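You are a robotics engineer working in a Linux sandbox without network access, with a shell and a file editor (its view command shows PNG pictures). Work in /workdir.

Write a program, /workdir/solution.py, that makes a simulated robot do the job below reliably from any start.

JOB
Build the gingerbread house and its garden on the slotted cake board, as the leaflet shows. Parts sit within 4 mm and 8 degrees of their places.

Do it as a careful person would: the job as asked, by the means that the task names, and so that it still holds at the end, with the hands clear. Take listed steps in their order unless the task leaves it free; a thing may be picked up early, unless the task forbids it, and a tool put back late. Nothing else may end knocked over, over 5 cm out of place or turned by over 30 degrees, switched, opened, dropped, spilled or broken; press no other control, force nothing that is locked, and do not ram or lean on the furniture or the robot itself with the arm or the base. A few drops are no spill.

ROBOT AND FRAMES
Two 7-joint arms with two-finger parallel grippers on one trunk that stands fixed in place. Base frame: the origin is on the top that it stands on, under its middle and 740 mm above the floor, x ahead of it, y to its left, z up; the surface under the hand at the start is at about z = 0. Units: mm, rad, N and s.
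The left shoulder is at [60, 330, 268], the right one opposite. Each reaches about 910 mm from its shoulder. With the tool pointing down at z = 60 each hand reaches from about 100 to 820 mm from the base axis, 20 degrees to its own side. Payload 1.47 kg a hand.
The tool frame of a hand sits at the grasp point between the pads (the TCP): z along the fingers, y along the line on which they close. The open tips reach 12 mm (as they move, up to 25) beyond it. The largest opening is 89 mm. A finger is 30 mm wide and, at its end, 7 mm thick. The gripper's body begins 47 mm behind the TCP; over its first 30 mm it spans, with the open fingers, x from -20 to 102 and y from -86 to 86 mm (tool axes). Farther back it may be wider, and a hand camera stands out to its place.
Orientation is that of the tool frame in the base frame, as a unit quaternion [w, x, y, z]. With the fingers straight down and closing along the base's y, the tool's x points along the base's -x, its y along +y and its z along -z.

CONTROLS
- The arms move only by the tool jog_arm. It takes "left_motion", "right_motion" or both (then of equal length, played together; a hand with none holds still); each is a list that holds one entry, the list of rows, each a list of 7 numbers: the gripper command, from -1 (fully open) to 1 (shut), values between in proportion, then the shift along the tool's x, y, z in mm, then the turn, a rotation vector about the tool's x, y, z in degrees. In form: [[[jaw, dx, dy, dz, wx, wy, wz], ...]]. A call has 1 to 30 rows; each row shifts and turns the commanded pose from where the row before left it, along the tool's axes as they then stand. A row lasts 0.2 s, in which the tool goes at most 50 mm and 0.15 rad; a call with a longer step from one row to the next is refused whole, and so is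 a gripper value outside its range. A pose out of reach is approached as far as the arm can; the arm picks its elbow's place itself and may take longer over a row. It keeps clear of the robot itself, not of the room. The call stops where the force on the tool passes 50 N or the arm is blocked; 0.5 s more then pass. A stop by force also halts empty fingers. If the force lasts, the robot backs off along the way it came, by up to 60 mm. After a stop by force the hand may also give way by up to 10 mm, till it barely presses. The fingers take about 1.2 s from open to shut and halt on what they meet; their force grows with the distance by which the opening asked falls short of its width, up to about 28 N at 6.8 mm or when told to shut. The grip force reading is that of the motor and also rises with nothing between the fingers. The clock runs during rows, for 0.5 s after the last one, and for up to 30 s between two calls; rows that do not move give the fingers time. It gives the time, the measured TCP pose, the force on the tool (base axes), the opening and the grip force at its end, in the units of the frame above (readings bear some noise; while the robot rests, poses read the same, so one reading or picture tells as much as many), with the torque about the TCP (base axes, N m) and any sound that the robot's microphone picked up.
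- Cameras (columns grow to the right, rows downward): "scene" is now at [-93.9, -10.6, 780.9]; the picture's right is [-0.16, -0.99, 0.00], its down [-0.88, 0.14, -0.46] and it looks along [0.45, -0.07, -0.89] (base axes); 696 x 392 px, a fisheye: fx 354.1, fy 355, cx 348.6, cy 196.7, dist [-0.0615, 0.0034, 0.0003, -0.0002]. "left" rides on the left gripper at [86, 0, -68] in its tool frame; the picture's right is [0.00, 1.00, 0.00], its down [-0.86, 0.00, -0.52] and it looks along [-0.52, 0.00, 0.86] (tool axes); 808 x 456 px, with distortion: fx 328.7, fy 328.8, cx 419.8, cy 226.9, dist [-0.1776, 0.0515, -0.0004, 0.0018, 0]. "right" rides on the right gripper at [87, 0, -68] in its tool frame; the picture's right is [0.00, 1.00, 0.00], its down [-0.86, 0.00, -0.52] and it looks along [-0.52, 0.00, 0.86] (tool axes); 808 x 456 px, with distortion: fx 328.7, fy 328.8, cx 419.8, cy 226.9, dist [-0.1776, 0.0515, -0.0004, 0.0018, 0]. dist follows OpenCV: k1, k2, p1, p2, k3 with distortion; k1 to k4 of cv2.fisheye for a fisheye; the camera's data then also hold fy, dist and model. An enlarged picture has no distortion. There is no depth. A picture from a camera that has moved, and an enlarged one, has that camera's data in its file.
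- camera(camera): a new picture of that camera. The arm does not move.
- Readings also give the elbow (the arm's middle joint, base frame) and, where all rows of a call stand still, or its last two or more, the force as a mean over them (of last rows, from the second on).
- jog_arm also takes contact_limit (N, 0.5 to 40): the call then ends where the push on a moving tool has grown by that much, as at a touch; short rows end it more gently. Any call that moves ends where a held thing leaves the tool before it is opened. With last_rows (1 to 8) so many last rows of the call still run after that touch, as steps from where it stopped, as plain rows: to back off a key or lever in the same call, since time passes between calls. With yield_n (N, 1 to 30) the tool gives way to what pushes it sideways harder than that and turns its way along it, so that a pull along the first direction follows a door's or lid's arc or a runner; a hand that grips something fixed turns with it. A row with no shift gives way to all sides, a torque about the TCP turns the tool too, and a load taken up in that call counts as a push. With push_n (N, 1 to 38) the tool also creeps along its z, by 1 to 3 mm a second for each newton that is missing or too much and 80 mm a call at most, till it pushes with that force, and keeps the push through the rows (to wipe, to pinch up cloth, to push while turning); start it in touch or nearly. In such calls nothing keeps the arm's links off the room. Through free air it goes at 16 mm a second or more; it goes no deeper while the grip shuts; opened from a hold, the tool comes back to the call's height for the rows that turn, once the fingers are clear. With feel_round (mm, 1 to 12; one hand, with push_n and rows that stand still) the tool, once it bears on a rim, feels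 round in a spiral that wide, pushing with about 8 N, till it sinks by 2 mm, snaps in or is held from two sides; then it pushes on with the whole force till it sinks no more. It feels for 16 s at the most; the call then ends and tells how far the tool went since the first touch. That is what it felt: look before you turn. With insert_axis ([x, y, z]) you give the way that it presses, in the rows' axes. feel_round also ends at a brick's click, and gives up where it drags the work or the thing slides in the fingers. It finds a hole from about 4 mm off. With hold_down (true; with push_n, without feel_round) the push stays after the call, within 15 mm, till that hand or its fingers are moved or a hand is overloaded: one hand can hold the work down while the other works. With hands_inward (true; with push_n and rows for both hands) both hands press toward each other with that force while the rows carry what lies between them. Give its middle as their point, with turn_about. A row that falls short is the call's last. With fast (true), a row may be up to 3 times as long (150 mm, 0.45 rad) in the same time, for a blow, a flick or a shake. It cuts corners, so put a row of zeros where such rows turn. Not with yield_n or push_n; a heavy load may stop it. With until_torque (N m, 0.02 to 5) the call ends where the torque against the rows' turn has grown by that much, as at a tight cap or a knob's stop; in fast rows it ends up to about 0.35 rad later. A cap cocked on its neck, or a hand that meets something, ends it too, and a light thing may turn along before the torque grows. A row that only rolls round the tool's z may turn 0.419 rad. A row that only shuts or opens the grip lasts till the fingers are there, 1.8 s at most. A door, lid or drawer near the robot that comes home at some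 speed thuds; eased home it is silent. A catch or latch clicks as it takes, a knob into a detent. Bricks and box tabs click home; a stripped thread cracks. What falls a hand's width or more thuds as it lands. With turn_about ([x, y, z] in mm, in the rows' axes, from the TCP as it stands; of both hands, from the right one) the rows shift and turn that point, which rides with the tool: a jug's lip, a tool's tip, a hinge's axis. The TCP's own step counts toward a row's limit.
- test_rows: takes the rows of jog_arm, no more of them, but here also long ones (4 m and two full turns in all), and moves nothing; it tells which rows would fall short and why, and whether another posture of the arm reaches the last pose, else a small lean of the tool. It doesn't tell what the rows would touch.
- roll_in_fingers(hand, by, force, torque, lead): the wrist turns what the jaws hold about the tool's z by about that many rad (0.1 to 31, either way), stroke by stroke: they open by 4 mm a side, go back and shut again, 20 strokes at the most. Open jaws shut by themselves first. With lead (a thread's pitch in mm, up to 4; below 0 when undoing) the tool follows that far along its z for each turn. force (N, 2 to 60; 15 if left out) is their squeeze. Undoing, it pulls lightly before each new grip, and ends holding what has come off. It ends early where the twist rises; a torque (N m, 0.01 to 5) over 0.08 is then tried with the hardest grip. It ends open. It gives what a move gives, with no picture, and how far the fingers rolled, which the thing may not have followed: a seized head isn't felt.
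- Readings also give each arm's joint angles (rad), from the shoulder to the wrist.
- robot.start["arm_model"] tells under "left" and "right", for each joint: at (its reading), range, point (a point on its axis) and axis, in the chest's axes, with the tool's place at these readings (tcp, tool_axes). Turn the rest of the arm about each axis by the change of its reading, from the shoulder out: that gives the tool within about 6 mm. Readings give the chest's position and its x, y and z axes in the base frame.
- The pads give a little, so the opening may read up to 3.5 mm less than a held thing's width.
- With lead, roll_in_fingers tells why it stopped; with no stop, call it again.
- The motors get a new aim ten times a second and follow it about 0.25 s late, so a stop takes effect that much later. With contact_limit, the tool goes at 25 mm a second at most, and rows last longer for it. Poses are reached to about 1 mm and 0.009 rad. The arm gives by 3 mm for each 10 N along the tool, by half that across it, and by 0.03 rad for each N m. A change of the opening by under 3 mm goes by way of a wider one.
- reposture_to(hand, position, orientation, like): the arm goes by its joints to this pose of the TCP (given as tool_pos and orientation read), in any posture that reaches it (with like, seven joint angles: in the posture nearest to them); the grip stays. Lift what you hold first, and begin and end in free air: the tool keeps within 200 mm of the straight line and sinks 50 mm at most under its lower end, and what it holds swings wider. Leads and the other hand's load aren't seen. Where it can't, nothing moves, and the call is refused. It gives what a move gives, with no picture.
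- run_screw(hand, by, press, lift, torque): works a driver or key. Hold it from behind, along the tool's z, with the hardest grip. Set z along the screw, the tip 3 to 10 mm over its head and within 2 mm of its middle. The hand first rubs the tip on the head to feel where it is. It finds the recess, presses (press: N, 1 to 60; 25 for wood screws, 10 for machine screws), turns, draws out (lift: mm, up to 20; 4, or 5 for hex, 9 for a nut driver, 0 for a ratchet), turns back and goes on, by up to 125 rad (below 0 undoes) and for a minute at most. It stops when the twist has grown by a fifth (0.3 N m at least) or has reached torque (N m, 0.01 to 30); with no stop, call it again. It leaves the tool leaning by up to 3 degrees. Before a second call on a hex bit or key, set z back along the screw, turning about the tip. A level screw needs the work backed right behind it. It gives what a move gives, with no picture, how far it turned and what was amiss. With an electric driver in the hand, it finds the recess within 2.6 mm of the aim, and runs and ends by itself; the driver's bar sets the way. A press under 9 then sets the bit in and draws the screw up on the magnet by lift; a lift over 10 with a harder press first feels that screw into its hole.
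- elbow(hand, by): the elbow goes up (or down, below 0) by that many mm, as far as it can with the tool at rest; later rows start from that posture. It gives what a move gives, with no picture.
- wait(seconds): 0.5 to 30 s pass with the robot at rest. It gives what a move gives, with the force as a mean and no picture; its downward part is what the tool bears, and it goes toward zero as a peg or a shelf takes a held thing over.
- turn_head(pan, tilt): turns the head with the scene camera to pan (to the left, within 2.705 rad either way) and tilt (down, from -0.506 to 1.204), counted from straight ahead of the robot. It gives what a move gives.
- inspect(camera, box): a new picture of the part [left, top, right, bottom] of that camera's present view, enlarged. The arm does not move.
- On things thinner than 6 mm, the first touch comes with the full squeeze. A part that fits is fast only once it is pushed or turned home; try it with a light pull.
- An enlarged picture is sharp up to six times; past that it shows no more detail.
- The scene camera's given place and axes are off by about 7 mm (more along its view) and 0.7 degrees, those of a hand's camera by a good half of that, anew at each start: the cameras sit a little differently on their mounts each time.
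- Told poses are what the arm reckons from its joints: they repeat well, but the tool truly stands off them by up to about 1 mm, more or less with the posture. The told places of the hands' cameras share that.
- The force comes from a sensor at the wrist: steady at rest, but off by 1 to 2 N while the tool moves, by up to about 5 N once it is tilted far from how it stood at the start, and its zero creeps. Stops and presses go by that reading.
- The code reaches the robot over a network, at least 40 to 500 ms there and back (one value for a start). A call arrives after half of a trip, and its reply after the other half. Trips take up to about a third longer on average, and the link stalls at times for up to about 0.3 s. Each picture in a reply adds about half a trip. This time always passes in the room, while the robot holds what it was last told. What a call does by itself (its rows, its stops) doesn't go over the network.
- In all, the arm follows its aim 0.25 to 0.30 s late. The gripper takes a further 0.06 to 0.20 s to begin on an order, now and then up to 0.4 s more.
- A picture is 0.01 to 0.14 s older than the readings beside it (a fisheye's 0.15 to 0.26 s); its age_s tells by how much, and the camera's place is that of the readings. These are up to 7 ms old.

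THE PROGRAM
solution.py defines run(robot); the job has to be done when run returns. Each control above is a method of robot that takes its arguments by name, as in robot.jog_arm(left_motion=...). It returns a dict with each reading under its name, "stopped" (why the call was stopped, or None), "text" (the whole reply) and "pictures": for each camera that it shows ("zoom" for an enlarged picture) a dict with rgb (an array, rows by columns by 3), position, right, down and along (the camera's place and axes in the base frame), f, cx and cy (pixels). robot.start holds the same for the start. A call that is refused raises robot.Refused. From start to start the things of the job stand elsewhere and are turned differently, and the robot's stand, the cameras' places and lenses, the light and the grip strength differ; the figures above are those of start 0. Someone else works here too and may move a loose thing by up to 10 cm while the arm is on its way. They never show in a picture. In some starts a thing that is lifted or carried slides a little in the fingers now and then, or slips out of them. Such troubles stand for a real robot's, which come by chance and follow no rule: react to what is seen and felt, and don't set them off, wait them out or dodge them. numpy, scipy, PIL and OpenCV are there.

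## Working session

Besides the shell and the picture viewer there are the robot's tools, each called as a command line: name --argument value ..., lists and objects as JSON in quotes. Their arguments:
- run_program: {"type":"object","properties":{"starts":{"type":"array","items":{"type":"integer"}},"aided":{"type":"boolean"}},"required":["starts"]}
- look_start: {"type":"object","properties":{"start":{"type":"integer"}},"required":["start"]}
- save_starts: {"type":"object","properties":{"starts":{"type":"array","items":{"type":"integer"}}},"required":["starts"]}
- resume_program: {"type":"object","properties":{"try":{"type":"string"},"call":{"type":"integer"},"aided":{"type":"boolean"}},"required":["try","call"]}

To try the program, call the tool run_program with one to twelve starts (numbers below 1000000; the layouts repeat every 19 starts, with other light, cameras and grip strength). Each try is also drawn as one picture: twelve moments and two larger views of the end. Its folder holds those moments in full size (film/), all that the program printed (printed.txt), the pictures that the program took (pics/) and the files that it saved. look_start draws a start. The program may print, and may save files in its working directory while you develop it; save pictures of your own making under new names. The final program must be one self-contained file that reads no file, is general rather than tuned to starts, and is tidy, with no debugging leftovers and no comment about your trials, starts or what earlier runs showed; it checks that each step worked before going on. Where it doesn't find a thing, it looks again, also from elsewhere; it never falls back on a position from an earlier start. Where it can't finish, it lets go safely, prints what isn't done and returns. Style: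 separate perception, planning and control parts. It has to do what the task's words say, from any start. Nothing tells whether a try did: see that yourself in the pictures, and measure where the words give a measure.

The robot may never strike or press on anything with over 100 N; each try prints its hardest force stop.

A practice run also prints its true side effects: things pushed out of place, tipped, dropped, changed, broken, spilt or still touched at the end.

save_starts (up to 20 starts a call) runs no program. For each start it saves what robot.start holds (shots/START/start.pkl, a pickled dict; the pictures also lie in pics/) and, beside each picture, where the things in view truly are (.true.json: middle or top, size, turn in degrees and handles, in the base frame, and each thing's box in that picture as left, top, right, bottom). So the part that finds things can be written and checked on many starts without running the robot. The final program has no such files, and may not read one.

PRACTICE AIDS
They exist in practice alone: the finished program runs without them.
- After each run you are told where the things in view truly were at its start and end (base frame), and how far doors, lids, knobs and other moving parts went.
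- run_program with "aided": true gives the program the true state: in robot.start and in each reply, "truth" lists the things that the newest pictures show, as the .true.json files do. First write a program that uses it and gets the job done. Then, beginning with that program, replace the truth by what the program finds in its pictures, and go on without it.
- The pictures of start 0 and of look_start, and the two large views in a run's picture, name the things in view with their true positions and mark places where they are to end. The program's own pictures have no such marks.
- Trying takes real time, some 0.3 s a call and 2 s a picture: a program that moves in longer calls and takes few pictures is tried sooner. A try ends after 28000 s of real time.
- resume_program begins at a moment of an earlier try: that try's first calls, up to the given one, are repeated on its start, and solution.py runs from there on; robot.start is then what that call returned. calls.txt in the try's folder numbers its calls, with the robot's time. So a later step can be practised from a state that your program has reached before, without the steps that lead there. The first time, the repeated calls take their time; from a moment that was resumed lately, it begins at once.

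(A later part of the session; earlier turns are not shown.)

```bash
cd /workdir && cat src/c_edges.py
```

```text
# ============================================================================
# Perception: pictures, and models fitted to the edges in them
# ============================================================================

TRACKED_PAINTS = ("white", "brown", "red", "sugar", "tray", "green", "yellow", "purple")
EDGE_WEIGHT = 0.15  # neighbouring edge points share their errors


def camera_pose(picture):
    axes = np.array([picture["right"], picture["down"], picture["along"]], float).T
    return pose(picture["position"], Rotation.from_matrix(axes).as_rotvec(degrees=True))


class View:
    """A picture without distortion and the pose of its camera (right, down, along)."""

    def __init__(self, picture, camera=None):
        self.camera = camera
        self.arms = []
        self.told = camera_pose(picture)
        self.pose = self.told.copy()
        self.f, self.centre = float(picture["f"]), np.array([picture["cx"], picture["cy"]], float)
        rgb = np.ascontiguousarray(picture["rgb"], np.uint8)
        self.valid = np.ones(rgb.shape[:2], bool)
        if picture.get("dist") is not None:
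            rgb = self._straighten(rgb, picture)
        self.raw = rgb
        self.size = np.array(rgb.shape[1::-1])
        self.balance(np.ones(3))

    def balance(self, cast):
        self.rgb = cv2.GaussianBlur(self.raw.astype(np.float32), (3, 3), 0.6) / np.asarray(cast, np.float32)

    def _straighten(self, rgb, picture):
        lens = np.array([[self.f, 0, self.centre[0]], [0, picture.get("fy", self.f), self.centre[1]], [0, 0, 1]])
        margin = np.array([70, 30])
        self.centre = self.centre + margin
        ideal = np.array([[self.f, 0, self.centre[0]], [0, self.f, self.centre[1]], [0, 0, 1]])
        size = tuple(int(n) for n in np.array(rgb.shape[1::-1]) + 2 * margin)
        model = cv2.fisheye if picture.get("model") == "fisheye" else cv2
        u, v = model.initUndistortRectifyMap(lens, np.array(picture["dist"], float), np.eye(3), ideal, size,
                                             cv2.CV_32FC1)
        self.valid = (u > 1) & (v > 1) & (u < rgb.shape[1] - 2) & (v < rgb.shape[0] - 2)
        return cv2.remap(rgb, u, v, cv2.INTER_CUBIC)

    def pixels(self, local):
        """Pixels of points that are given in the camera's axes."""
        return self.f * local[..., :2] / np.maximum(local[..., 2:], 1.0) + self.centre

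    def project(self, points):
        return self.pixels(apply(inverse(self.pose), points))

    def scale(self, point):
        """Pixels per mm at a point."""
        return self.f / max(apply(inverse(self.pose), point)[2], 60.0)

    def rays(self, pixels):
        pixels = np.asarray(pixels, float)
        local = np.concatenate([(pixels - self.centre) / self.f, np.ones(pixels.shape[:-1] + (1,))], -1)
        return unit(local @ self.pose[:3, :3].T)

    def on_level(self, pixels, z):
        """Where the rays through pixels meet the level z."""
        rays, eye = self.rays(pixels), self.pose[:3, 3]
        return eye + rays * (z - eye[2]) / np.minimum(rays[..., 2:], -1e-3)

    def lookup(self, image, pixels, outside=0):
        """Values of an image of this view's size at the nearest pixels."""
        u, v = np.moveaxis(np.rint(pixels).astype(int), -1, 0)
        inside = (u >= 0) & (v >= 0) & (u < self.size[0]) & (v < self.size[1])
        return np.where(inside, image[np.clip(v, 0, self.size[1] - 1), np.clip(u, 0, self.size[0] - 1)], outside)

    def colours(self, pixels):
        where = [pixels[..., 1], pixels[..., 0]]
        return np.stack([map_coordinates(self.rgb[..., k], where, order=1, mode="nearest") for k in range(3)], -1)


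def ramp(value, low, high):
    return np.clip((value - low) / (high - low), 0, 1)


def likeness(rgb, paint):
    """How much colours look like a paint, from 0 to 1."""
    r, g, b = np.moveaxis(np.log(np.maximum(rgb, 0) + 6), -1, 0)
    if paint == "blue":
        return ramp(b - r, 0.15, 0.4)
    if paint == "white":
        return ramp(b - r, 0.38, 0.1) * ramp(b - r, -0.5, -0.3) * ramp(g, 3.8, 4.3)
    if paint == "brown":
        return ramp(r - g - 0.1 * (g - b), 0.25, 0.39) * ramp(r - g, 1.2, 0.9) * ramp(g - b, 0.1, 0.3)
    if paint == "red":
        return ramp(r - g, 0.8, 1.15) * ramp(r - b, 0.2, 0.5)
    if paint == "green":
        return ramp(g - r, 0.15, 0.5) * ramp(g - b, 0.1, 0.4)
    if paint == "yellow":
        return ramp(g - b - 1.6 * (r - g), 0.15, 0.45) * ramp(r - g - 0.04 * (g - b), 0.33, 0.22) * ramp(r - g, -0.2, -0.05)
    if paint == "purple":
        return ramp(b - g, 0.25, 0.6) * ramp(r - g, 0.1, 0.35)
    if paint == "paper":
        return ramp(np.abs(r - b), 0.5, 0.3) * ramp(g, 4.5, 4.9)
    if paint == "sugar":
        return np.maximum(ramp(g, 4.95, 5.25) * ramp(r - b, 0.45, 0.3), ramp(r - g, 0.2, 0.4) * ramp(g - b, 0.3, 0.15))
    if paint == "tray":
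        return ramp(np.abs(r - b), 0.4, 0.2) * ramp(g, 5.4, 5.15)
    raise ValueError(paint)


def clipped(polygon, near=8.0):
    """The part of a polygon, in camera axes, that lies ahead of the lens."""
    out = []
    for a, b in zip(polygon, np.roll(polygon, -1, 0)):
        if a[2] >= near:
            out.append(a)
        if (a[2] >= near) != (b[2] >= near):
            out.append(a + (b - a) * (near - a[2]) / (b[2] - a[2]))
    return np.array(out)


class Drawing:
    """What a view should show of some bodies: the solid and its depth at each pixel."""

    def __init__(self, view, bodies):
        self.view = view
        bodies = bodies + [arm.at(view.pose @ arm.pose) for arm in view.arms]
        self.solids = [(None, None)] + [(body, solid) for body in bodies for solid in body.solids]
        self.index = np.zeros(view.size[::-1], np.int16)
        self.nearness = np.zeros(view.size[::-1], np.float32)
        self.paints = np.array(["table"] + [solid.paint for _, solid in self.solids[1:]])
        to_camera = inverse(view.pose)
        for number, (body, solid) in enumerate(self.solids[1:], 1):
            self._draw(number, solid, to_camera @ body.pose)

    def _draw(self, number, solid, T):
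        view, corners = self.view, apply(T, solid.vertices)
        pixels, ahead = view.pixels(corners), corners[:, 2] > 8
        if not ahead.any() or ahead.all() and ((pixels.max(0) < 0).any() or (pixels.min(0) > view.size).any()):
            return
        normals = solid.normals @ T[:3, :3].T
        offsets = solid.offsets + normals @ T[:3, 3]
        for k in np.flatnonzero(offsets < -1e-3):
            face = solid.faces[k]
            if not ahead[face].any():
                continue
            outline = pixels[face] if ahead[face].all() else view.pixels(clipped(corners[face]))
            low = np.maximum(np.floor(outline.min(0)), 0).astype(int)
            high = np.minimum(np.ceil(outline.max(0)) + 1, view.size).astype(int)
            if (high <= low).any():
                continue
            mask = np.zeros((high - low)[::-1], np.uint8)
            cv2.fillPoly(mask, [np.rint((outline - low) * 16).astype(np.int32)], 1, shift=4)
            a, b, c = (normals[k] / offsets[k]).tolist()
            x, y = (np.arange(low[i], high[i], dtype=np.float32) - float(view.centre[i]) for i in (0, 1))
            nearness = np.minimum(a / view.f * x + (b / view.f * y + c)[:, None], 1 / max(corners[face, 2].min(), 8))
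            window = np.s_[low[1]:high[1], low[0]:high[0]]
            front = (mask > 0) & (nearness > self.nearness[window])
            self.nearness[window][front] = nearness[front]
            self.index[window][front] = number

    def painted(self):
        return self.paints[self.index]

    def mask(self, body=None, paint=None):
        chosen = [b is not None and (body is None or b is body) and paint in (None, s.paint) for b, s in self.solids]
        return np.array(chosen)[self.index]

    def outline(self, body):
        """Per solid: visible outline points (body's axes), their pixels and outward normals."""
        view = self.view
        T = inverse(view.pose) @ body.pose
        eye = inverse(T)[:3, 3]
        for number, (owner, solid) in enumerate(self.solids):
            if owner is not body or solid.paint not in TRACKED_PAINTS:
                continue
            sight = solid.points - eye
            rim = (sight * solid.side_a).sum(1) * (sight * solid.side_b).sum(1) < 0
            rim &= np.abs((unit(sight) * solid.tangents).sum(1)) < 0.97
            a, b = solid.side_a[rim], solid.side_b[rim]
            outward = unit(np.cross(sight[rim], solid.tangents[rim]))
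            outward *= np.sign((outward * (a + b)).sum(1, keepdims=True))
            points = solid.points[rim] + solid.rounding * (outward - (a + b) / (1 + (a * b).sum(1, keepdims=True)))
            local = apply(T, points)
            pixels, normals = view.pixels(local), unit((outward @ T[:3, :3].T)[:, :2])
            gap = (2.0 + 0.4 * solid.rounding * view.f / np.maximum(local[:, 2:], 8)) * normals
            inner, outer = pixels - 1.2 * normals, pixels + gap
            seen = (local[:, 2] > 10) & (view.lookup(self.index, inner) == number)
            seen &= self.paints[view.lookup(self.index, outer)] != solid.paint
            for side, slack in ((inner, 12), (outer, 3)):
                seen &= view.lookup(self.nearness, side) * (local[:, 2] - slack) < 1
                seen &= view.lookup(view.valid, side) > 0
            for shift in (-4, 4):
                seen &= self.paints[view.lookup(self.index, pixels + shift * normals)] != "black"
            if seen.any():
                yield solid, points[seen], pixels[seen], normals[seen]


class Edges:
    """Outline points of a body, matched to where their paint ends in a view within reach mm."""

    def __init__(self, drawing, body, reach):
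        self.view, self.body = drawing.view, body
        scale = self.view.scale(body.middle)
        self.noise = np.hypot(0.4, 0.2 * scale)
        self.expected = 0
        found = [(np.zeros((0, 3)), np.zeros((0, 2)), np.zeros((0, 2)))]
        for solid, points, pixels, normals in drawing.outline(body):
            offsets, good = self._search(solid.paint, pixels, normals, max(2.0, reach * scale))
            self.expected += len(points)
            found.append((points[good], (pixels + offsets[:, None] * normals)[good], normals[good]))
        self.points, self.pixels, self.normals = (np.vstack(column) for column in zip(*found))

    def _search(self, paint, pixels, normals, reach):
        half = 5
        steps = np.arange(-int(2 * reach) - half, int(2 * reach) + half + 1) / 2
        places = pixels[:, None] + steps[:, None] * normals[:, None]
        profile = self.view.colours(places)
        like = likeness(profile, paint)
        count = len(steps) - 2 * half
        drop = (like[:, 1:count + 1] + like[:, 2:count + 2] - like[:, -count - 1:-1] - like[:, -count:]) / 2
        change = np.linalg.norm(profile[:, half - 1:-half - 1] - profile[:, half + 1:1 - half], axis=2)
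        merit = drop + 0.5 * change / (change + 20) - 0.25 * np.abs(steps[half:-half]) / reach
        best, rows = merit.argmax(1), np.arange(len(pixels))
        window = profile[rows[:, None], best[:, None] + np.arange(2 * half + 1)]
        contrast = window[:, 1:3].mean(1) - window[:, -3:-1].mean(1)
        slope = np.maximum(-(np.diff(window, axis=1) * contrast[:, None]).sum(2), 0) ** 2 + 1e-9
        fine = (slope * (np.arange(2 * half) - half + 0.5) / 2).sum(1) / slope.sum(1)
        good = (drop[rows, best] > 0.35) & (self.view.lookup(self.view.valid, places[rows, best + 2 * half]) > 0)
        return steps[half + best] + fine, good

    def misses(self):
        """How far the model's points now lie from their edges, in units of the noise."""
        pixels = self.view.pixels(apply(inverse(self.view.pose) @ self.body.pose, self.points))
        return ((pixels - self.pixels) * self.normals).sum(1) / self.noise


def agreement(edges):
    """The share of the expected outline that was found where the model has it; a third if none can be seen."""
    return (2 + sum((np.abs(e.misses()) < 2.5).sum() for e in edges)) / (6 + sum(e.expected for e in edges))


def adjust(place, spread, edges, x, tolerance):
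    """Finds the parameters for place(), which sets poses, that lay outlines on their matched edges.

    Each parameter is held toward zero by its expected spread.
    """
    def misses(z):
        place(z * spread)
        return np.concatenate([e.misses() for e in edges])

    z = x / spread
    now = misses(z)
    slopes = np.array([misses(z + step) - now for step in 1e-3 * np.eye(len(z))]).T / 1e-3
    for allowed in np.geomspace(max(1.5, tolerance), 1.5, 6):
        weighted = slopes * (EDGE_WEIGHT / (1 + (now / allowed) ** 2))[:, None]
        z = z - np.linalg.solve(weighted.T @ slopes + np.eye(len(z)), weighted.T @ now + z)
        now = misses(z)
    return z * spread


def match_edges(views, targets, scenery, reach):
    bodies = targets + [body for body in scenery if body not in targets]
    return [Edges(drawing, body, reach) for drawing in (Drawing(view, bodies) for view in views) for body in targets]


def fit(place, spread, views, targets, scenery, reaches, x=None):
    """Matches edges and adjusts in turn, within ever shorter reach. Gives the last matches."""
    spread = np.asarray(spread, float)
    x = np.zeros(len(spread)) if x is None else np.asarray(x, float)
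    for reach in reaches:
        place(x)
        edges = match_edges(views, targets, scenery, reach)
        x = adjust(place, spread, edges, x, 2 * reach)
    return edges
```

```bash
cd /workdir && cat src/d_find.py
```

```text
# ============================================================================
# Perception: finding things
# ============================================================================

MAP_STEP = 3.0
SEEN = 0.3  # a thing counts as seen if this share of its outline is found
BOARD_BLUE = np.array([124.0, 175.0, 214.0])


def level_grid(z, centre, size):
    """Points over a patch of the level z; rows run along x."""
    x, y = (c + np.arange(-s / 2, s / 2, MAP_STEP) for c, s in zip(centre, size))
    return np.stack(np.meshgrid(x, y, [z], indexing="ij"), -1)[:, :, 0]


def match_pattern(view, grid, score, pattern, radius, yaws):
    """The pose at which pattern(x, y) best fits score(colours) over a grid, and how well, up to 1."""
    pixels, n = view.project(grid), int(radius / MAP_STEP)
    field = np.pad((2 * score(view.colours(pixels)) - 1) * view.lookup(view.valid, pixels), n).astype(np.float32)
    x, y = np.meshgrid(*[np.arange(-n, n + 1) * MAP_STEP] * 2, indexing="ij")
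    best = None, -1.0
    for yaw in yaws:
        c, s = np.cos(np.radians(yaw)), np.sin(np.radians(yaw))
        template = pattern(c * x + s * y, c * y - s * x).astype(np.float32)
        scores = cv2.matchTemplate(field, template, cv2.TM_CCORR) / np.abs(template).sum()
        i, j = np.unravel_index(scores.argmax(), scores.shape)
        if scores[i, j] > best[1]:
            best = flat(*grid[i, j, :2], 0, yaw), scores[i, j]
    return best


def plate_pattern(x, y, length, width, border, weight=1.0):
    """1 on a rectangle, -weight on a border around it."""
    beyond = np.maximum(np.abs(x) - length / 2, np.abs(y) - width / 2)
    return np.where(beyond < 0, 1.0, np.where(beyond < border, -weight, 0.0))


def find_board(view):
    """The board's rough pose, or None."""
    def pattern(x, y):
        return plate_pattern(x, y, 230, 280, 15) * np.where((np.abs(x + 50) < 54) & (np.abs(y) < 60), -1, 1)

    found, score = match_pattern(view, level_grid(BOARD_TOP, (520, 0), (760, 1000)), lambda rgb: likeness(rgb, "blue"),
                                 pattern, 205, np.arange(-45, 46, 3))
    return found if score > 0.45 else None


def find_tray(view, near):
    """The rough pose of a tray near a place, or None."""
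    found, score = match_pattern(view, level_grid(8, near[:2], (600, 540)),
                                 lambda rgb: np.maximum(likeness(rgb, "tray"), likeness(rgb, "brown")),
                                 lambda x, y: plate_pattern(x, y, 300, 240, 14, 3), 215, np.arange(-30, 31, 2))
    return found if score > 0.35 else None


def find_leaflet(view, near):
    """The pose of the leaflet's stand near a place, from behind, or None."""
    found, score = match_pattern(view, level_grid(4, near[:2], (480, 900)), lambda rgb: likeness(rgb, "paper"),
                                 lambda x, y: plate_pattern(x, y, 185, 424, 20, 2) * (x < 60), 260,
                                 np.arange(-24, 25, 1.5))
    return found if score > 0.5 else None


def find_gumdrop(kind, views, scenery):
    """Where the views agree on a gumdrop's blob of colour (x, y), or None."""
    grid = level_grid(13, (460, 0), (720, 1500))
    radius = np.hypot(*np.meshgrid(*[np.arange(-9, 10) * MAP_STEP] * 2))
    disc, ring = radius < 7, np.abs(radius - 24) < 3
    blob = disc / disc.sum() - 1.5 * ring / ring.sum()
    votes, seen = np.zeros(grid.shape[:2]), np.zeros(grid.shape[:2])
    for view in views:
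        taken = np.isin(Drawing(view, scenery).painted(), ("brown", "red", "paper", "black", "shell"))
        pixels = view.project(grid)
        free = view.lookup(view.valid & (cv2.dilate(taken.astype(np.uint8), np.ones((3, 3))) == 0), pixels)
        votes += np.maximum(cv2.filter2D(likeness(view.colours(pixels), GUMDROPS[kind]) * free * 1.0, -1, blob), 0)
        seen += free
    score = votes / (1 + 0.4 * cv2.blur(seen, (5, 5)))
    best = np.unravel_index(score.argmax(), score.shape)
    note("gumdrop", kind, grid[best][:2], score[best], seen[best])  # DEV
    return grid[best][:2] if score[best] > 0.3 else None


def find_part(part, views, scenery, places):
    """The poses, the best first, at which a part that rests on one of some places covers unexplained paint."""
    paint, points = part.solids[0].paint, part.solids[0].points
    points = 0.8 * points[::len(points) // 40] + 0.2 * points.mean(0)
    yaws = np.arange(0, 180, 6)
    scores = np.zeros((len(yaws), len(places)))
    for view in views:
        painted = cv2.morphologyEx(likeness(view.rgb, paint), cv2.MORPH_CLOSE, np.ones((3, 3)))
        unknown = np.isin(Drawing(view, scenery).painted(), ("brown", "white", "paper", "black", "shell"))
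        evidence = np.where(view.valid & ~unknown, 2 * painted - 1, 0)
        for k, yaw in enumerate(yaws):
            scores[k] += view.lookup(evidence, view.project(places[:, None] + apply(flat(yaw=yaw), points))).mean(1)
    found = []
    for _ in range(3):
        k, i = np.unravel_index(scores.argmax(), scores.shape)
        found.append(flat(*places[i], yaws[k]))
        note("candidate", places[i], yaws[k], scores[k, i])  # DEV
        scores[np.ix_(np.abs(wrap(yaws - yaws[k], 180)) < 15, np.linalg.norm(places - places[i], axis=1) < 10)] = -np.inf
    return found


def colour_cast(view, board):
    """A camera's gains, from the blue of the board."""
    blue = cv2.erode(Drawing(view, [board]).mask(paint="blue").astype(np.uint8), np.ones((7, 7))) & view.valid
    gains = np.median(view.raw[blue > 0], 0) / BOARD_BLUE if blue.sum() > 50 else np.ones(3)
    return gains / gains[1]


def shift_bodies(bodies, pivot, axes=range(6)):
    """place() for fit(): moves bodies together by the chosen twist components about a pivot."""
    held = [inverse(pivot) @ body.pose for body in bodies]

    def place(x):
        twist = np.zeros(6)
        twist[list(axes)] = x
        for body, relative in zip(bodies, held):
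            body.pose = pivot @ pose(twist[:3], twist[3:]) @ relative
    return place


def shift_view(view):
    """place() for fit(): moves a view's camera."""
    rest = view.pose.copy()

    def place(x):
        view.pose = rest @ pose(x[:3], x[3:])
    return place


def spreads(mm, degrees):
    return [mm] * 3 + [degrees] * 3


class Part(Body):
    """A part of the kit. Its name is its kind; step is set once it is taken for one."""

    def __init__(self, kind, at):
        super().__init__(SHAPES[kind], at, kind)
        self.step = None


class Scene:
    """What is known of the things on the table."""

    def __init__(self):
        self.board = Body(board_shape())
        self.leaflet = None
        self.trays = {}
        self.parts = []

    def bodies(self, but=None):
        known = [self.board, self.leaflet, *self.trays.values(), *self.parts]
        return [body for body in known if body is not None and body is not but]

    def ground(self, places):
        """The heights of what things at some places would stand on."""
        heights = np.zeros(np.shape(places)[:-1])
        for body, top in [(self.board, BOARD_TOP)] + [(tray, TRAY_TOP) for tray in self.trays.values()]:
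            heights[body.covers(places)] = top
        return heights

    def group(self, base):
        """The board or a tray, with the parts on it."""
        return [base] + [part for part in self.parts if base.covers(part.middle)]

    def register(self, views):
        """Follows the board if it has slid, then sets the views' cameras right by it. Gives how well it fits."""
        known = self.board.pose
        place = shift_bodies(self.group(self.board), known, (0, 1, 5))
        quality = agreement(fit(place, (3, 3, 1), views, [self.board], self.bodies(), (5, 2.5)))
        slid = apart(known, self.board.pose)
        if quality < SEEN or slid[0] < 2 and slid[1] < 0.7:
            place(np.zeros(3))
        else:  # DEV
            note("BOARD SLID", twist_of(inverse(known) @ self.board.pose))  # DEV
        if quality >= SEEN:
            for view in views:
                fit(shift_view(view), spreads(0.8, 0.12), [view], [self.board], self.bodies(), (2.5, 1.2))
        return quality

    def register_afresh(self, view):
        """The same for a camera that may be far off. Gives the board's edges in it, or None."""
        rough = find_board(view)
        if rough is None:
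            return None
        seen = self.board.at(rough)
        fit(shift_bodies([seen], rough, (0, 1, 5)), (10, 10, 4), [view], [seen], [], (6, 3))
        view.pose = self.board.pose @ inverse(seen.pose) @ view.pose
        edges = fit(shift_view(view), spreads(4, 0.5), [view], [self.board], [], (3, 1.5, 1.2))
        return edges if agreement(edges) > 0.35 else None

    def settle(self, group, rough, views):
        """Moves a group so that its first body is at a rough pose, and fits it there. Gives whether it fits."""
        if rough is None:
            return False
        known = group[0].pose
        shift_bodies(group, known)(twist_of(inverse(known) @ rough))
        edges = fit(shift_bodies(group, rough, (0, 1, 5)), (10, 10, 4), views, group, self.bodies(), (8, 4, 2, 1.5))
        note("settle", group[0].pose[:2, 3], yaw_of(group[0].pose), agreement(edges), "from", known[:2, 3])  # DEV
        if agreement(edges) < SEEN:
            shift_bodies(group, group[0].pose)(twist_of(inverse(group[0].pose) @ known))
        return agreement(edges) >= SEEN

    def locate_board(self, views):
        """Finds the board again, wherever it has got to."""
        return self.register(views) >= SEEN or any(self.settle(self.group(self.board), find_board(view), views)
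                                                   for view in views)

    def locate_leaflet(self, view):
        found = find_leaflet(view, self.board.middle - (270, 0, 0))
        note("leaflet", found is not None and (found[:2, 3], yaw_of(found)))  # DEV
        if found is not None:
            self.leaflet = Body(leaflet_shape(), found)

    def locate_tray(self, side, views):
        """Finds a tray, with its parts."""
        if side in self.trays:
            group = self.group(self.trays[side])
        else:
            group = [Body(tray_shape(side))] + [Part(kind, place_on_tray(kind, x, y))
                                                for kind, x, y, _ in TRAY_CONTENTS[side]]
        near = apply(self.board.pose, (0, 300 * SIGNS[side], 0))
        if any(self.settle(group, find_tray(view, near), views) for view in views) and side not in self.trays:
            self.trays[side] = group[0]
            self.parts += group[1:]

    def locate_gumdrop(self, kind, views, close_views):
        """Finds a gumdrop, standing or lying, with the help of close_views(place). Gives whether it is seen."""
        self.parts = [part for part in self.parts if not part.name.endswith(kind)]
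        xy = find_gumdrop(kind, views, self.bodies())
        if xy is None:
            return False
        ground = self.ground((*xy, 0))
        part = Part(kind, flat(*xy, ground))
        self.refit(part, views, (5, 5, 0.1, 0.1, 0.1, 0.1), (5, 2.5))
        self.size_up(part, close_views(part.middle))
        axis = part.pose[:3, 2]
        if axis[2] < 0.7:
            part = Part("lying " + kind, flat(*part.middle[:2], ground, np.degrees(np.arctan2(axis[1], axis[0]))) @ flat(-3))
        self.parts.append(part)
        return True

    def size_up(self, part, views):
        """Fits a gumdrop that is thought to stand upright, and may lean or lie instead. Gives how well it fits."""
        centre, reaches, margin = flat(z=9), (5, 3, 1.5, 1.2), 0.08
        best = self.refit(part, views, (2, 2, 0.4, 0.1, 0.1, 0.1), reaches[1:], slack=0.5) + margin
        best_pose = upright = part.pose
        note("  standing", best - margin, [(round(float(agreement([e])), 2), e.expected) for e in self.last])  # DEV
        for turn in [np.eye(4)] + [flat(yaw=yaw) @ pose(turn=(0, 90, 0)) for yaw in range(0, 360, 45)]:
            if best > 0.92:
                break
            part.pose = upright @ centre @ turn @ inverse(centre)
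            quality = self.refit(part, views, (3, 3, 2, 20, 20, 0.1), reaches, centre, slack=0.5)
            note("  other", quality, part.pose[:3, 2], part.middle - part.at(upright).middle)  # DEV
            if quality > best and apart(upright, part.pose)[1] > 10:
                best, best_pose = quality, part.pose
        part.pose = best_pose
        return best

    def locate_part(self, part, views):
        """Finds a part again: where it was, or around there. Gives whether it is seen."""
        places = level_grid(0, part.middle[:2], (280, 280)).reshape(-1, 3)
        places[:, 2] = self.ground(places) - part.low[2]
        guesses = [part.pose] + find_part(part, views, self.bodies(part), places)
        return self.best_fit(part, views, guesses, (4, 4, 3, 3, 2, 5), (6, 3, 1.5, 1.2)) > 0.45

    def refit(self, part, views, spread, reaches=(4, 2, 1.2), pivot=np.eye(4), slack=0.0):
        """Fits a part's pose, from where it is thought to be, about a pivot on it. Gives how well it fits.

        Each view may be off by the slack.
        """
        shift_part = shift_bodies([part], part.pose @ pivot)
        loose = [copy.copy(view) for view in views]

        def place(x):
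            shift_part(x[:6])
            for view, firm, shift in zip(loose, views, x[6:].reshape(-1, 2)):
                view.pose = firm.pose @ flat(*shift)

        edges = fit(place, [*spread] + [slack] * 2 * len(views) * (slack > 0), loose, [part], self.bodies(), reaches)
        self.last = edges  # DEV
        return agreement(edges)

    def best_fit(self, part, views, guesses, *how):
        """Fits a part from one guess after another till one is good; a later one has to be clearly better."""
        best, best_pose = 0.0, guesses[0]
        for part.pose in guesses:
            quality = self.refit(part, views, *how)
            note("  guess", quality, part.middle, yaw_of(part.pose))  # DEV
            if quality > max(best + 0.08, 0.25):
                best, best_pose = quality, part.pose
                last = self.last  # DEV
            if best > 0.75:
                break
        part.pose = best_pose
        if best: self.last = last  # DEV
        return best


class Eyes:
    """The three cameras, with what has been learnt of their mounts and colours."""

    def __init__(self, robot, arms):
        self.robot, self.arms = robot, arms
        self.lenses = dict(robot.start["pictures"])
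        self.riding = {side: inverse(arm.tool) @ camera_pose(self.lenses[side]) for side, arm in arms.items()}
        self.mounts = {camera: np.eye(4) for camera in self.lenses}
        self.casts = {camera: np.ones(3) for camera in self.lenses}

    def correct(self, view):
        view.pose = view.told @ self.mounts[view.camera]
        view.balance(self.casts[view.camera])

    def view(self, picture, camera):
        view = View(picture, camera)
        self.correct(view)
        view.arms = [body.at(inverse(view.pose) @ body.pose) for body in map(Arm.body, self.arms.values())]
        view.number, view.call = self.robot.shots, len(self.robot.tape) - 1  # DEV
        return view

    def look(self, camera):
        self.lenses[camera] = self.robot.camera(camera=camera)["pictures"][camera]
        return self.view(self.lenses[camera], camera)

    def zoom(self, camera, centre, width):
        """An enlarged view that spans width mm around a place."""
        lens = self.lenses[camera]
        told = self.arms[camera].tool @ self.riding[camera] if camera in self.arms else camera_pose(lens)
        local = apply(inverse(told @ self.mounts[camera]), centre)
        model = cv2.fisheye if lens.get("model") == "fisheye" else cv2
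        matrix = np.array([[lens["f"], 0, lens["cx"]], [0, lens["f"], lens["cy"]], [0, 0, 1]], float)
        middle = model.projectPoints(local.reshape(1, 1, 3), np.zeros(3), np.zeros(3), matrix,
                                     np.array(lens["dist"], float))[0].ravel()
        size = np.array(lens["rgb"].shape[1::-1]) - 1.0
        half = size / 2 * min(lens["f"] * width / np.linalg.norm(local) / size[0], 1)
        middle = np.clip(middle, half, size - half)
        box = [int(round(n)) for n in (*(middle - half), *(middle + half))]
        return self.view(self.robot.inspect(camera=camera, box=box)["pictures"]["zoom"], camera)

    def face(self, point):
        """Turns the head to a place."""
        way = np.asarray(point) - self.lenses["scene"]["position"]
        tilt = np.arctan2(-way[2], np.hypot(*way[:2]))
        self.robot.turn_head(pan=float(np.arctan2(way[1], way[0])), tilt=float(min(tilt, 1.2)))

    def calibrate(self, views, scene):
        """Finds the board's pose and the cameras' mounts together. Gives whether every camera saw the board."""
        matches = [edges[0] for edges in map(scene.register_afresh, views) if edges]
        usable, cameras, rough = [edges.view for edges in matches], list(self.mounts), scene.board.pose
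        if any(sum(view.camera == camera for view in usable) < (2 if camera in self.arms else 1) for camera in cameras):
            return False
        for camera in cameras:
            self.casts[camera] = np.median([colour_cast(view, scene.board)
                                            for view in usable if view.camera == camera], 0)

        def place(x):
            scene.board.pose = rough @ flat(x[0], x[1], 0, x[2])
            twists = [pose(*twist) for twist in x[3:].reshape(-1, 2, 3)]
            self.mounts.update(zip(cameras, twists))
            for view, slack in zip(usable, twists[len(cameras):]):
                view.pose = view.told @ self.mounts[view.camera] @ slack

        spread = np.concatenate([(30, 30, 6)] + [spreads(4, 0.5) if c in self.arms else spreads(8, 0.8) for c in cameras]
                                + [spreads(0.5, 0.08)] * len(usable))
        x = adjust(place, spread, matches, np.zeros(len(spread)), 100)
        for view in views:
            self.correct(view)
        edges = fit(place, spread, usable, [scene.board], [], (1.5, 1.2), x)
        note("board", scene.board.pose[:2, 3], yaw_of(scene.board.pose), np.array([agreement([e]) for e in edges]))  # DEV
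        note("mounts", *[twist_of(m) for m in self.mounts.values()], *self.casts.values())  # DEV
        return agreement(edges) > 0.4
```

```bash
cd /workdir && cat src/e_plan.py
```

```text
# ============================================================================
# Planning: the order of work, grips and routes
# ============================================================================

POINTING_DOWN = pose(turn=(0, 180, 0))
HAND_CAMERA, HAND_SIGHT = np.array([86.5, 0, -68]), np.array([-0.5165, 0, 0.8563])
SHOULDER = np.array([60.0, 330.0, 268.0])
UPPER_ARM, FOREARM = 297.7, 351.2
REAR = -120.0

# A step: the kind of part, its seat on the board, the heights over the seat at which it
# starts to meet something, and the hand that is meant to do it.
Step = namedtuple("Step", "kind seat entry side")
# How a kind is held: the height of the fingertips on it, its width there, and the range of openings to ask for.
Hold = namedtuple("Hold", "height width loosest tightest")
# A way to do a step: grip is the tool's pose on the part, which counts as turned where it waits and at its seat.
Plan = namedtuple("Plan", "side grip opening pick_turn seat_turn cost")


def roof_seat(sign):
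    slope = np.radians(PITCH)
    return HOUSE @ pose((0, sign * (NOTCH[0] - 41 * np.cos(slope)), NOTCH[1] + 41 * np.sin(slope)), (-sign * PITCH, 0, 0))


TREES, TREE_TOP = [SLOTS["right tree"][0], SLOTS["left tree"][0]], flat(0, 0, 12, 90)
STEPS = [Step("window gable", HOUSE @ flat(-46.5, 0, 0, 90), 10.3, "right"),
         Step("door gable", HOUSE @ flat(46.5, 0, 0, 90), 10.3, "right"),
         *[Step("side wall", HOUSE @ flat(0, y), 10.3, "right") for y in (-51.5, 51.5)],
         *[Step(kind, SLOTS[kind][0], 9, "left") for kind in ("heart", "door")],
         *[Step("roof panel", roof_seat(sign), 4, "right") for sign in (1, -1)],
         Step("peppermint stick", HOUSE @ flat(0, 0, 114.5), 3, "left"),
         *[Step("tree foot", seat, 9, "left") for seat in TREES],
         *[Step("tree top", seat @ TREE_TOP, 50, "left") for seat in TREES],
         *[Step("fence", SLOTS[name][0], 9, "left") for name in ("right fence", "left fence")],
         *[Step(kind, RINGS[paint], 5.3, "left") for kind, paint in GUMDROPS.items()]]

HOLDS = {kind: Hold(height, THICKNESS, 6.8, 5.7) for kind, height in (
    ("window gable", 68), ("door gable", 68), ("side wall", 32), ("heart", 23), ("door", 28), ("tree foot", 34),
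    ("tree top", 55), ("fence", 17))}
HOLDS.update({"roof panel": Hold(8, 20, 17.2, 16), "peppermint stick": Hold(-3, 12, 11.1, 9.3),
              **{kind: Hold(5, 17.5, 16.4, 14.4) for kind in GUMDROPS}})
RELEASE_GAP = 9.0
HOVER, DROP = 26.0, 0.5
HEADROOM = 30.0  # under a carried part, which may slide down in the fingers


def part_for(scene, step):
    """The part that is set aside for a step; at first the nearest free one of its kind is chosen."""
    parts = [part for part in scene.parts if part.name == step.kind and (part.step is None or part.step is step)]
    if not parts:
        return None
    part = min(parts, key=lambda part: (part.step is None, apart(part.pose, scene.board.pose @ step.seat)[0]))
    part.step = step
    return part


def seat_of(scene, step):
    """The body that a step's part is set on, and its pose on that."""
    if step.kind != "tree top":
        return scene.board, step.seat
    feet = [part for part in scene.parts if part.name == "tree foot"]
    return min(feet, key=lambda foot: apart(foot.pose, scene.board.pose @ step.seat)[0]), TREE_TOP


def overlap(part):
    """How far the fingers reach down over a part."""
    return part.high[2] - HOLDS[part.name].height


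def tool_pose(xyz, yaw, pitch=0.0):
    """Tool pose with the fingers down; at yaw 180 the hand's camera is on the side away from the robot."""
    return flat(*xyz, yaw) @ POINTING_DOWN @ pose(turn=(0, pitch, 0))


def viewpoint(target, distance, yaw, elevation):
    """Tool pose whose camera looks down at a target."""
    T = tool_pose((0, 0, 0), yaw, elevation - 58.9)
    return moved(T, np.asarray(target) - apply(T, HAND_CAMERA + distance * HAND_SIGHT))


def easy_yaw(T, side):
    """The yaw at which the wrist is in the middle of its range: the camera faces away from the shoulder."""
    return np.degrees(np.arctan2(T[1, 3] - SIGNS[side] * SHOULDER[1], T[0, 3] - SHOULDER[0])) + 180 * SIGNS[side]


def lean_and_yaw(T, side):
    """A tool pose's lean (rotation vector) and its yaw within the wrist's range."""
    axis = np.cross([0, 0, -1], T[:3, 2])
    lean = unit(axis) * np.degrees(np.arctan2(np.linalg.norm(axis), -T[2, 2]))
    middle = easy_yaw(T, side)
    return lean, middle + wrap(yaw_of(pose(turn=-lean) @ T @ POINTING_DOWN) - middle)


def tool_path(start, goal, side, step=45.0, swing=8.0):
    """Poses along a straight line, in steps of at most so many mm and degrees."""
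    a, b = (np.hstack([T[:3, 3], *lean_and_yaw(T, side)]) for T in (start, goal))
    count = int(np.ceil(max(np.linalg.norm((b - a)[:3]) / step, np.linalg.norm((b - a)[3:]) / swing, 1)))
    return [pose(at[:3], at[3:6]) @ flat(yaw=at[6]) @ POINTING_DOWN for at in np.linspace(a, b, count + 1)[1:]]


def wrist_of(T, side):
    """The way from the shoulder to the wrist for a tool pose."""
    way = apply(T, (0, 0, -247)) - SHOULDER * (1, SIGNS[side], 1)
    return way - 76 * unit(way - (way @ T[:3, 2]) * T[:3, 2])


def stretch(T, side):
    return np.linalg.norm(wrist_of(T, side))


def arm_line(T, side):
    """Points along the upper arm and the forearm for a tool pose, with the elbow up."""
    wrist = wrist_of(T, side)
    reach, ahead = np.linalg.norm(wrist), unit(wrist)
    up = unit((0, 0, 1) - ahead[2] * ahead)
    bend = np.arccos(np.clip((UPPER_ARM ** 2 + reach ** 2 - FOREARM ** 2) / (2 * UPPER_ARM * reach), -1, 1))
    arm_end, elbow = (UPPER_ARM * (np.cos(angle) * ahead + np.sin(angle) * up) for angle in (bend + 0.178, bend))
    return np.vstack([np.linspace(0, arm_end, 10), np.linspace(elbow, wrist, 10)]) + SHOULDER * (1, SIGNS[side], 1)


def overhang(T, side):
    """How far the elbow swings out behind the robot, where the cameras do not look."""
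    return max(REAR - arm_line(T, side)[:, 0].min(), 0)


def leaflet_room(T, side, leaflet):
    """The gap between the arm and the leaflet's upper edge."""
    if leaflet is None:
        return np.inf
    local = apply(inverse(leaflet.pose), arm_line(T, side))
    return np.linalg.norm(local - np.clip(local, (-35, -212, 0), (-35, 212, leaflet.high[2])), axis=1).min() - 58


@functools.lru_cache(maxsize=None)
def hand_boxes(opening):
    """The hand's half on the side of the tool's +y, as the low and high corners of boxes."""
    tip, pad = fingertip_reach(opening), opening / 2
    finger = [[(-15, pad, -47), (15, pad + 7, tip)], [(-9, pad, -47), (9, pad + 13.5, tip - 11)],
              [(-15.5, pad, -47), (15.5, pad + 17, -11)]]
    links = [[(-half, 0, -70), (half, pad + y, z)] for half, y, z in ((9, 23, -17), (13, 30, -24), (13, 39, -30), (8, 50, -37))]
    body = [[(-23, 0, -77), (28, 54, -46)], [(-31, 0, -110), (33, 54, -70)], [(-39, 0, -200), (39, 56, -105)]]
    back, camera = [(-56, 0, -124), (-30, 17, -81)], [(30, 0, -128), (108, 14, -65)]
    return np.array(finger + links + body + [back, camera])


def clearance(T, opening, points, heights=(0,)):
    """The least distance from some points to the hand, as that is raised to some heights."""
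    local = apply(inverse(T), np.vstack([points - (0, 0, z) for z in heights]))
    local[:, 1] = np.abs(local[:, 1])
    low, high = hand_boxes(opening).transpose(1, 2, 0)[..., None]
    gaps = [np.maximum(np.maximum(a - x, x - b), 0) for a, b, x in zip(low, high, local.T)]
    return np.sqrt(sum(gap * gap for gap in gaps).min(initial=1e4))


def obstacles_near(scene, place, but):
    """The topmost points around a place: of the board, whose rims may come 3 mm nearer, and of the rest."""
    def topmost(points):
        points = points[np.argsort(-points[:, 2])]
        points = points[np.unique(points[:, :2] // 2.5, axis=0, return_index=True)[1]]
        reach = np.clip(45 + 1.5 * (points[:, 2] - place[2]), 45, 150)
        return points[np.linalg.norm(points[:, :2] - place[:2], axis=1) < reach]

    return [topmost(scene.board.points() - (0, 0, 3)),
            topmost(np.vstack([body.points() for body in scene.bodies(but) if body is not scene.board]))]


def turns_of(kind):
    """The turns about its own z that leave a part the same."""
    return [flat(yaw=yaw) for yaw in range(0, 360, 15 if kind in GUMDROPS else 180)]


def grips_of(kind):
    """Tool poses on a part, each with a cost."""
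    hold = HOLDS[kind]
    leans, shifts, spins, rise = range(-30, 31, 5), (0, -4, 4), (0,), 0
    per_degree = 0.6 if kind == "roof panel" else 0.2  # leaning fingers cover less of the knob
    if kind == "fence":
        shifts, rise = (0, -7, 7), 10
    elif kind in GUMDROPS:
        shifts, rise = (0, -4, 4, -7, 7), 9
    elif kind == "roof panel":
        leans, shifts, spins, rise = range(-20, 21, 5), (0,), (0, 45, -45), 13
    elif kind == "peppermint stick":
        leans, shifts = (0,), (0, -12, 12, -24, 24)
    for lean, shift, spin in itertools.product(leans, shifts, spins):
        tips = tool_pose((shift, 0, hold.height + rise * abs(np.sin(np.radians(lean)))), spin, lean)
        yield tips @ flat(z=-fingertip_reach(hold.width)), abs(lean) * per_degree + abs(shift) / 2 + abs(spin) / 45


def posture_cost(T, side):
    """How awkward a tool pose is for an arm; infinite where it is out of range."""
    reach, twist = stretch(raised(T, 50), side), abs(lean_and_yaw(T, side)[1] - easy_yaw(T, side))
    if reach > UPPER_ARM + FOREARM - 10 or twist > 140:
        return np.inf
    return max(reach - 595, 0) ** 2 / 150 + max(220 - reach, 0) / 4 + (twist / 100) ** 2


def best_turn(scene, at, kind, grip, side, opening, obstacles, limit):
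    """The best of a part's turns for a hand that comes straight down on it, with its cost."""
    best = np.inf, None
    options = [(posture_cost(at @ turn @ grip, side), turn) for turn in turns_of(kind)]
    for cost, turn in sorted(options, key=lambda option: option[0]):
        T = at @ turn @ grip
        for (points, weight), (width, heights) in itertools.product(
                zip(obstacles, (0.6, 1.8)), ((HOLDS[kind].width, (1.5,)), (opening, (0, 12, 30)))):
            if cost < min(best[0], limit):
                room = clearance(T, width, points, heights)
                cost += weight * (max(8 / (room + 0.1) - 0.8, 0) + max(6 - room, 0))
        if cost < min(best[0], limit):
            cost += max(25 - leaflet_room(T, side, scene.leaflet), 0) ** 2 / 15
            best = min(best, (cost, turn), key=lambda option: option[0])
    return best


def plan_step(scene, part, step, seat):
    """The cheapest way to take a part to its seat, or None."""
    kind, width = step.kind, HOLDS[step.kind].width
    at_pick, at_seat = (obstacles_near(scene, T[:3, 3], part) for T in (part.pose, seat))
    options = [(cost + 25 * (side != step.side), side, grip) for grip, cost in grips_of(kind) for side in SIGNS]
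    best = Plan(None, None, None, None, None, np.inf)
    for cost, side, grip in sorted(options, key=lambda option: option[0]):
        if cost >= best.cost:
            break
        seat_cost, seat_turn = best_turn(scene, seat, kind, grip, side, width + RELEASE_GAP, at_seat, best.cost - cost)
        for opening, so_far in ((width + 18, cost + seat_cost), (width + 10, cost + seat_cost + 2)):
            if so_far < best.cost:
                pick_cost, turn = best_turn(scene, part.pose, kind, grip, side, opening, at_pick, best.cost - so_far)
                if so_far + pick_cost < best.cost:
                    best = Plan(side, grip, opening, turn, seat_turn, so_far + pick_cost)
    return best if best.side else None


def way_in(step, seat):
    """A part's poses from its hover down to its seat, closer together where it meets something."""
    def down(T, high, low, entries):
        heights = [high]
        while heights[-1] > low:
            gap = min(abs(heights[-1] - entry) for entry in entries)
            heights.append(max(heights[-1] - np.clip(gap / 2 - 0.5, 1, 5), low))
        return [raised(T, z) for z in heights]

    if step.kind == "side wall":  # askew, it passes between the gables with room to spare
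        return (down(seat @ flat(yaw=22), 60 + HOVER, 18, (0,)) + [seat @ flat(z=18, yaw=yaw) for yaw in range(18, 0, -3)]
                + down(seat, 18, DROP, (step.entry,)))
    if step.kind in GUMDROPS:  # the fingers stay over the ring
        return down(seat, step.entry + HOVER / 2, 1.8, (step.entry,))
    return down(seat, step.entry + HOVER, DROP, (step.entry, 25) if step.kind == "tree top" else (step.entry,))


def hop(start, goal, side, outline, things):
    """Waypoints up, over and down that keep some points of the tool clear of the things below."""
    things_by_place = cKDTree(things[:, :2])
    path, levels = [start] + tool_path(start, goal, side, 15, 7), []
    for T in path:
        swept = apply(T, outline)
        pairs = cKDTree(swept[:, :2]).sparse_distance_matrix(things_by_place, 22, output_type="ndarray")
        depth = (things[pairs["j"], 2] - swept[pairs["i"], 2]).max(initial=-swept[:, 2].min())
        levels.append(T[2, 3] + max(depth + HEADROOM, 0))
    # The way is a string pulled taut over these levels.
    waypoints, k = [raised(start, levels[0] - start[2, 3])], 0
    while k < len(path) - 1:
        k = max(range(k + 1, len(path)), key=lambda j: (levels[j] - levels[k] + 1e-6 * (j - k) ** 2) / (j - k))
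        waypoints.append(raised(path[k], levels[k] - path[k][2, 3]))
    return waypoints + [goal]


def route(scene, start, goal, side, opening, load=None):
    """Waypoints for the hand and its load. Close to the arm's foot they lead outward before they rise."""
    corners = np.array([corner for box in hand_boxes(opening)
                        for corner in itertools.product(*np.linspace(*box, 3).T[:2], box[1:, 2])])
    outline = np.vstack([corners, corners * (1, -1, 1)])
    if load is not None:
        outline = np.vstack([outline, apply(inverse(start), load.points()[::5])])
    things = np.vstack([body.points()[::3] for body in scene.bodies(load)])
    near = min(start, goal, key=lambda T: stretch(T, side))
    options = []
    for detour in [[]] + [[moved(near, apply(flat(yaw=SIGNS[side] * yaw), (160, 0, 0)))] for yaw in (0, 25, 50, 75)]:
        stops = [start, *detour, goal]
        waypoints = [T for a, b in zip(stops, stops[1:]) for T in hop(a, b, side, outline, things)]
        options.append((max(overhang(T, side) for T in waypoints), waypoints))
        if options[-1][0] == 0:
            break
    return min(options, key=lambda option: option[0])[1]
```

```bash
cd /workdir && cat src/f_control.py
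```

```text
# ============================================================================
# Control: the two arms
# ============================================================================

FULL_OPENING = 88.9


class Arm:
    """One arm. It keeps the pose that it was last told (aim), the newest readings, and its load's pose in the hand."""

    def __init__(self, robot, side, readings):
        self.robot, self.side, self.readings = robot, side, readings
        self.aim, self.asked = self.tool, FULL_OPENING
        self.load, self.in_hand = None, None

    @property
    def tool(self):
        w, x, y, z = self.readings[self.side + "_orientation"]
        return pose(self.readings[self.side + "_tool_pos"], Rotation.from_quat([x, y, z, w]).as_rotvec(degrees=True))

    @property
    def joints(self):
        return np.array(self.readings[self.side + "_joint angles"], float)

    @property
    def wound(self):
        """As the arm works, two of its shoulder joints wind up against each other and the elbow sinks."""
        return abs(self.joints[2]) > 0.7

    @property
    def opening(self):
        return self.readings[self.side + "_width"]

    @property
    def force(self):
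        return np.array(self.readings[self.side + "_contact_force"], float)

    @property
    def squeeze(self):
        return self.readings[self.side + "_grip_force"]

    @property
    def holds(self):
        return self.load is not None and self.squeeze > 0.8

    def body(self):
        """The hand and the arm's links as they stand, for what they hide."""
        tool, shoulder = self.tool, SHOULDER * (1, SIGNS[self.side], 1)
        elbow, wrist = np.array(self.readings[self.side + "_elbow"]), shoulder + wrist_of(tool, self.side)
        joints = [*apply(inverse(tool), [shoulder, elbow + (0, 0, 55), wrist + (0, 0, 30)]), (0, 0, -247), (0, 0, -165)]
        links = [rod(a, b, 48, "shell") for a, b in zip(joints, joints[1:])]
        return Body(gripper_shape(round(self.opening)) + links, tool)

    def path(self, goals, step=45.0, swing=8.0):
        return [T for start, goal in zip([self.aim] + goals, goals) if max(apart(start, goal)) > 0.01
                for T in tool_path(start, goal, self.side, step, swing)]

    def follow(self, path, **options):
        """Goes through the poses, one a row. Gives the reason if it was stopped."""
        jaw = float(np.clip(1 - 2 * self.asked / FULL_OPENING, -1, 1))
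        rows = [[jaw] + twist_of(inverse(a) @ b).tolist() for a, b in zip([self.aim] + path, path)]
        stopped = None
        for first in range(0, len(rows), 30):
            self.readings.update(self.robot.jog_arm(**{self.side + "_motion": [rows[first:first + 30]]}, **options))
            stopped = self.readings["stopped"]
            self.aim = self.tool if stopped else path[:first + 30][-1]
            if stopped:
                break
        self.miss = self.tool[:3, 3] - self.aim[:3, 3]  # DEV
        if np.linalg.norm(self.force) < 3:  # the arm's own aim drifts from the sum of the rows
            self.aim = moved(self.aim, 0.3 * (self.tool - self.aim)[:3, 3])
        if self.load:
            self.load.pose = self.aim @ self.in_hand
        if stopped and "left the tool" in stopped:
            self.load = None
        return stopped

    def move(self, *goals, step=45.0, swing=8.0, **options):
        return self.follow(self.path(list(goals), step, swing), **options)

    def unwind(self):
        """Rolls the hand a little toward the middle of the wrist's range."""
        roll = SIGNS[self.side] * np.clip(np.degrees(self.joints[6]), -44, 44)
        self.follow([self.aim @ flat(yaw=roll * k / 2) for k in (1, 2)])

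    def straighten(self):
        """Brings the elbow back over the line from the shoulder to the wrist. The hand needs free air around it."""
        like = np.clip(self.joints * (1, 0, 0, 1, 0, 1, 1) + (self.joints[2], 0, 0, 0, 0, 0, 0), -3, 3)
        before = self.joints, self.tool, self.readings["time"]  # DEV
        with contextlib.suppress(self.robot.Refused):
            self.readings.update(self.robot.reposture_to(
                hand=self.side, position=self.readings[self.side + "_tool_pos"],
                orientation=self.readings[self.side + "_orientation"], like=like.tolist()))
        note("straighten", self.side, before[0], self.joints, apart(before[1], self.tool), self.readings["time"] - before[2], self.readings["stopped"])  # DEV
        self.aim = self.tool

    def open_to(self, width):
        self.asked = width
        self.follow([self.aim])

    def centre_on(self, goal):
        """Makes up for a miss along the line on which the fingers close, so that both touch at once."""
        for _ in range(3):
            aside = (inverse(self.tool) @ goal)[1, 3]
            note("aside", aside)  # DEV
            if abs(aside) < 0.4:
                break
            self.move(self.aim @ flat(y=0.8 * aside))

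    def grip(self, hold):
        """Closes a little farther each time till the fingers bear: a hard squeeze dents sweets and breaks cookies."""
        for width in np.linspace(hold.loosest, hold.tightest, 16):
            self.open_to(width)
            at_once = self.squeeze
            self.readings.update(self.robot.wait(seconds=0.5))
            note("grip", self.asked, self.opening, self.squeeze, at_once, self.force)  # DEV
            if min(at_once, self.squeeze) > 1.5:
                return True
            self.open_to(hold.width + 6)
        return False
```

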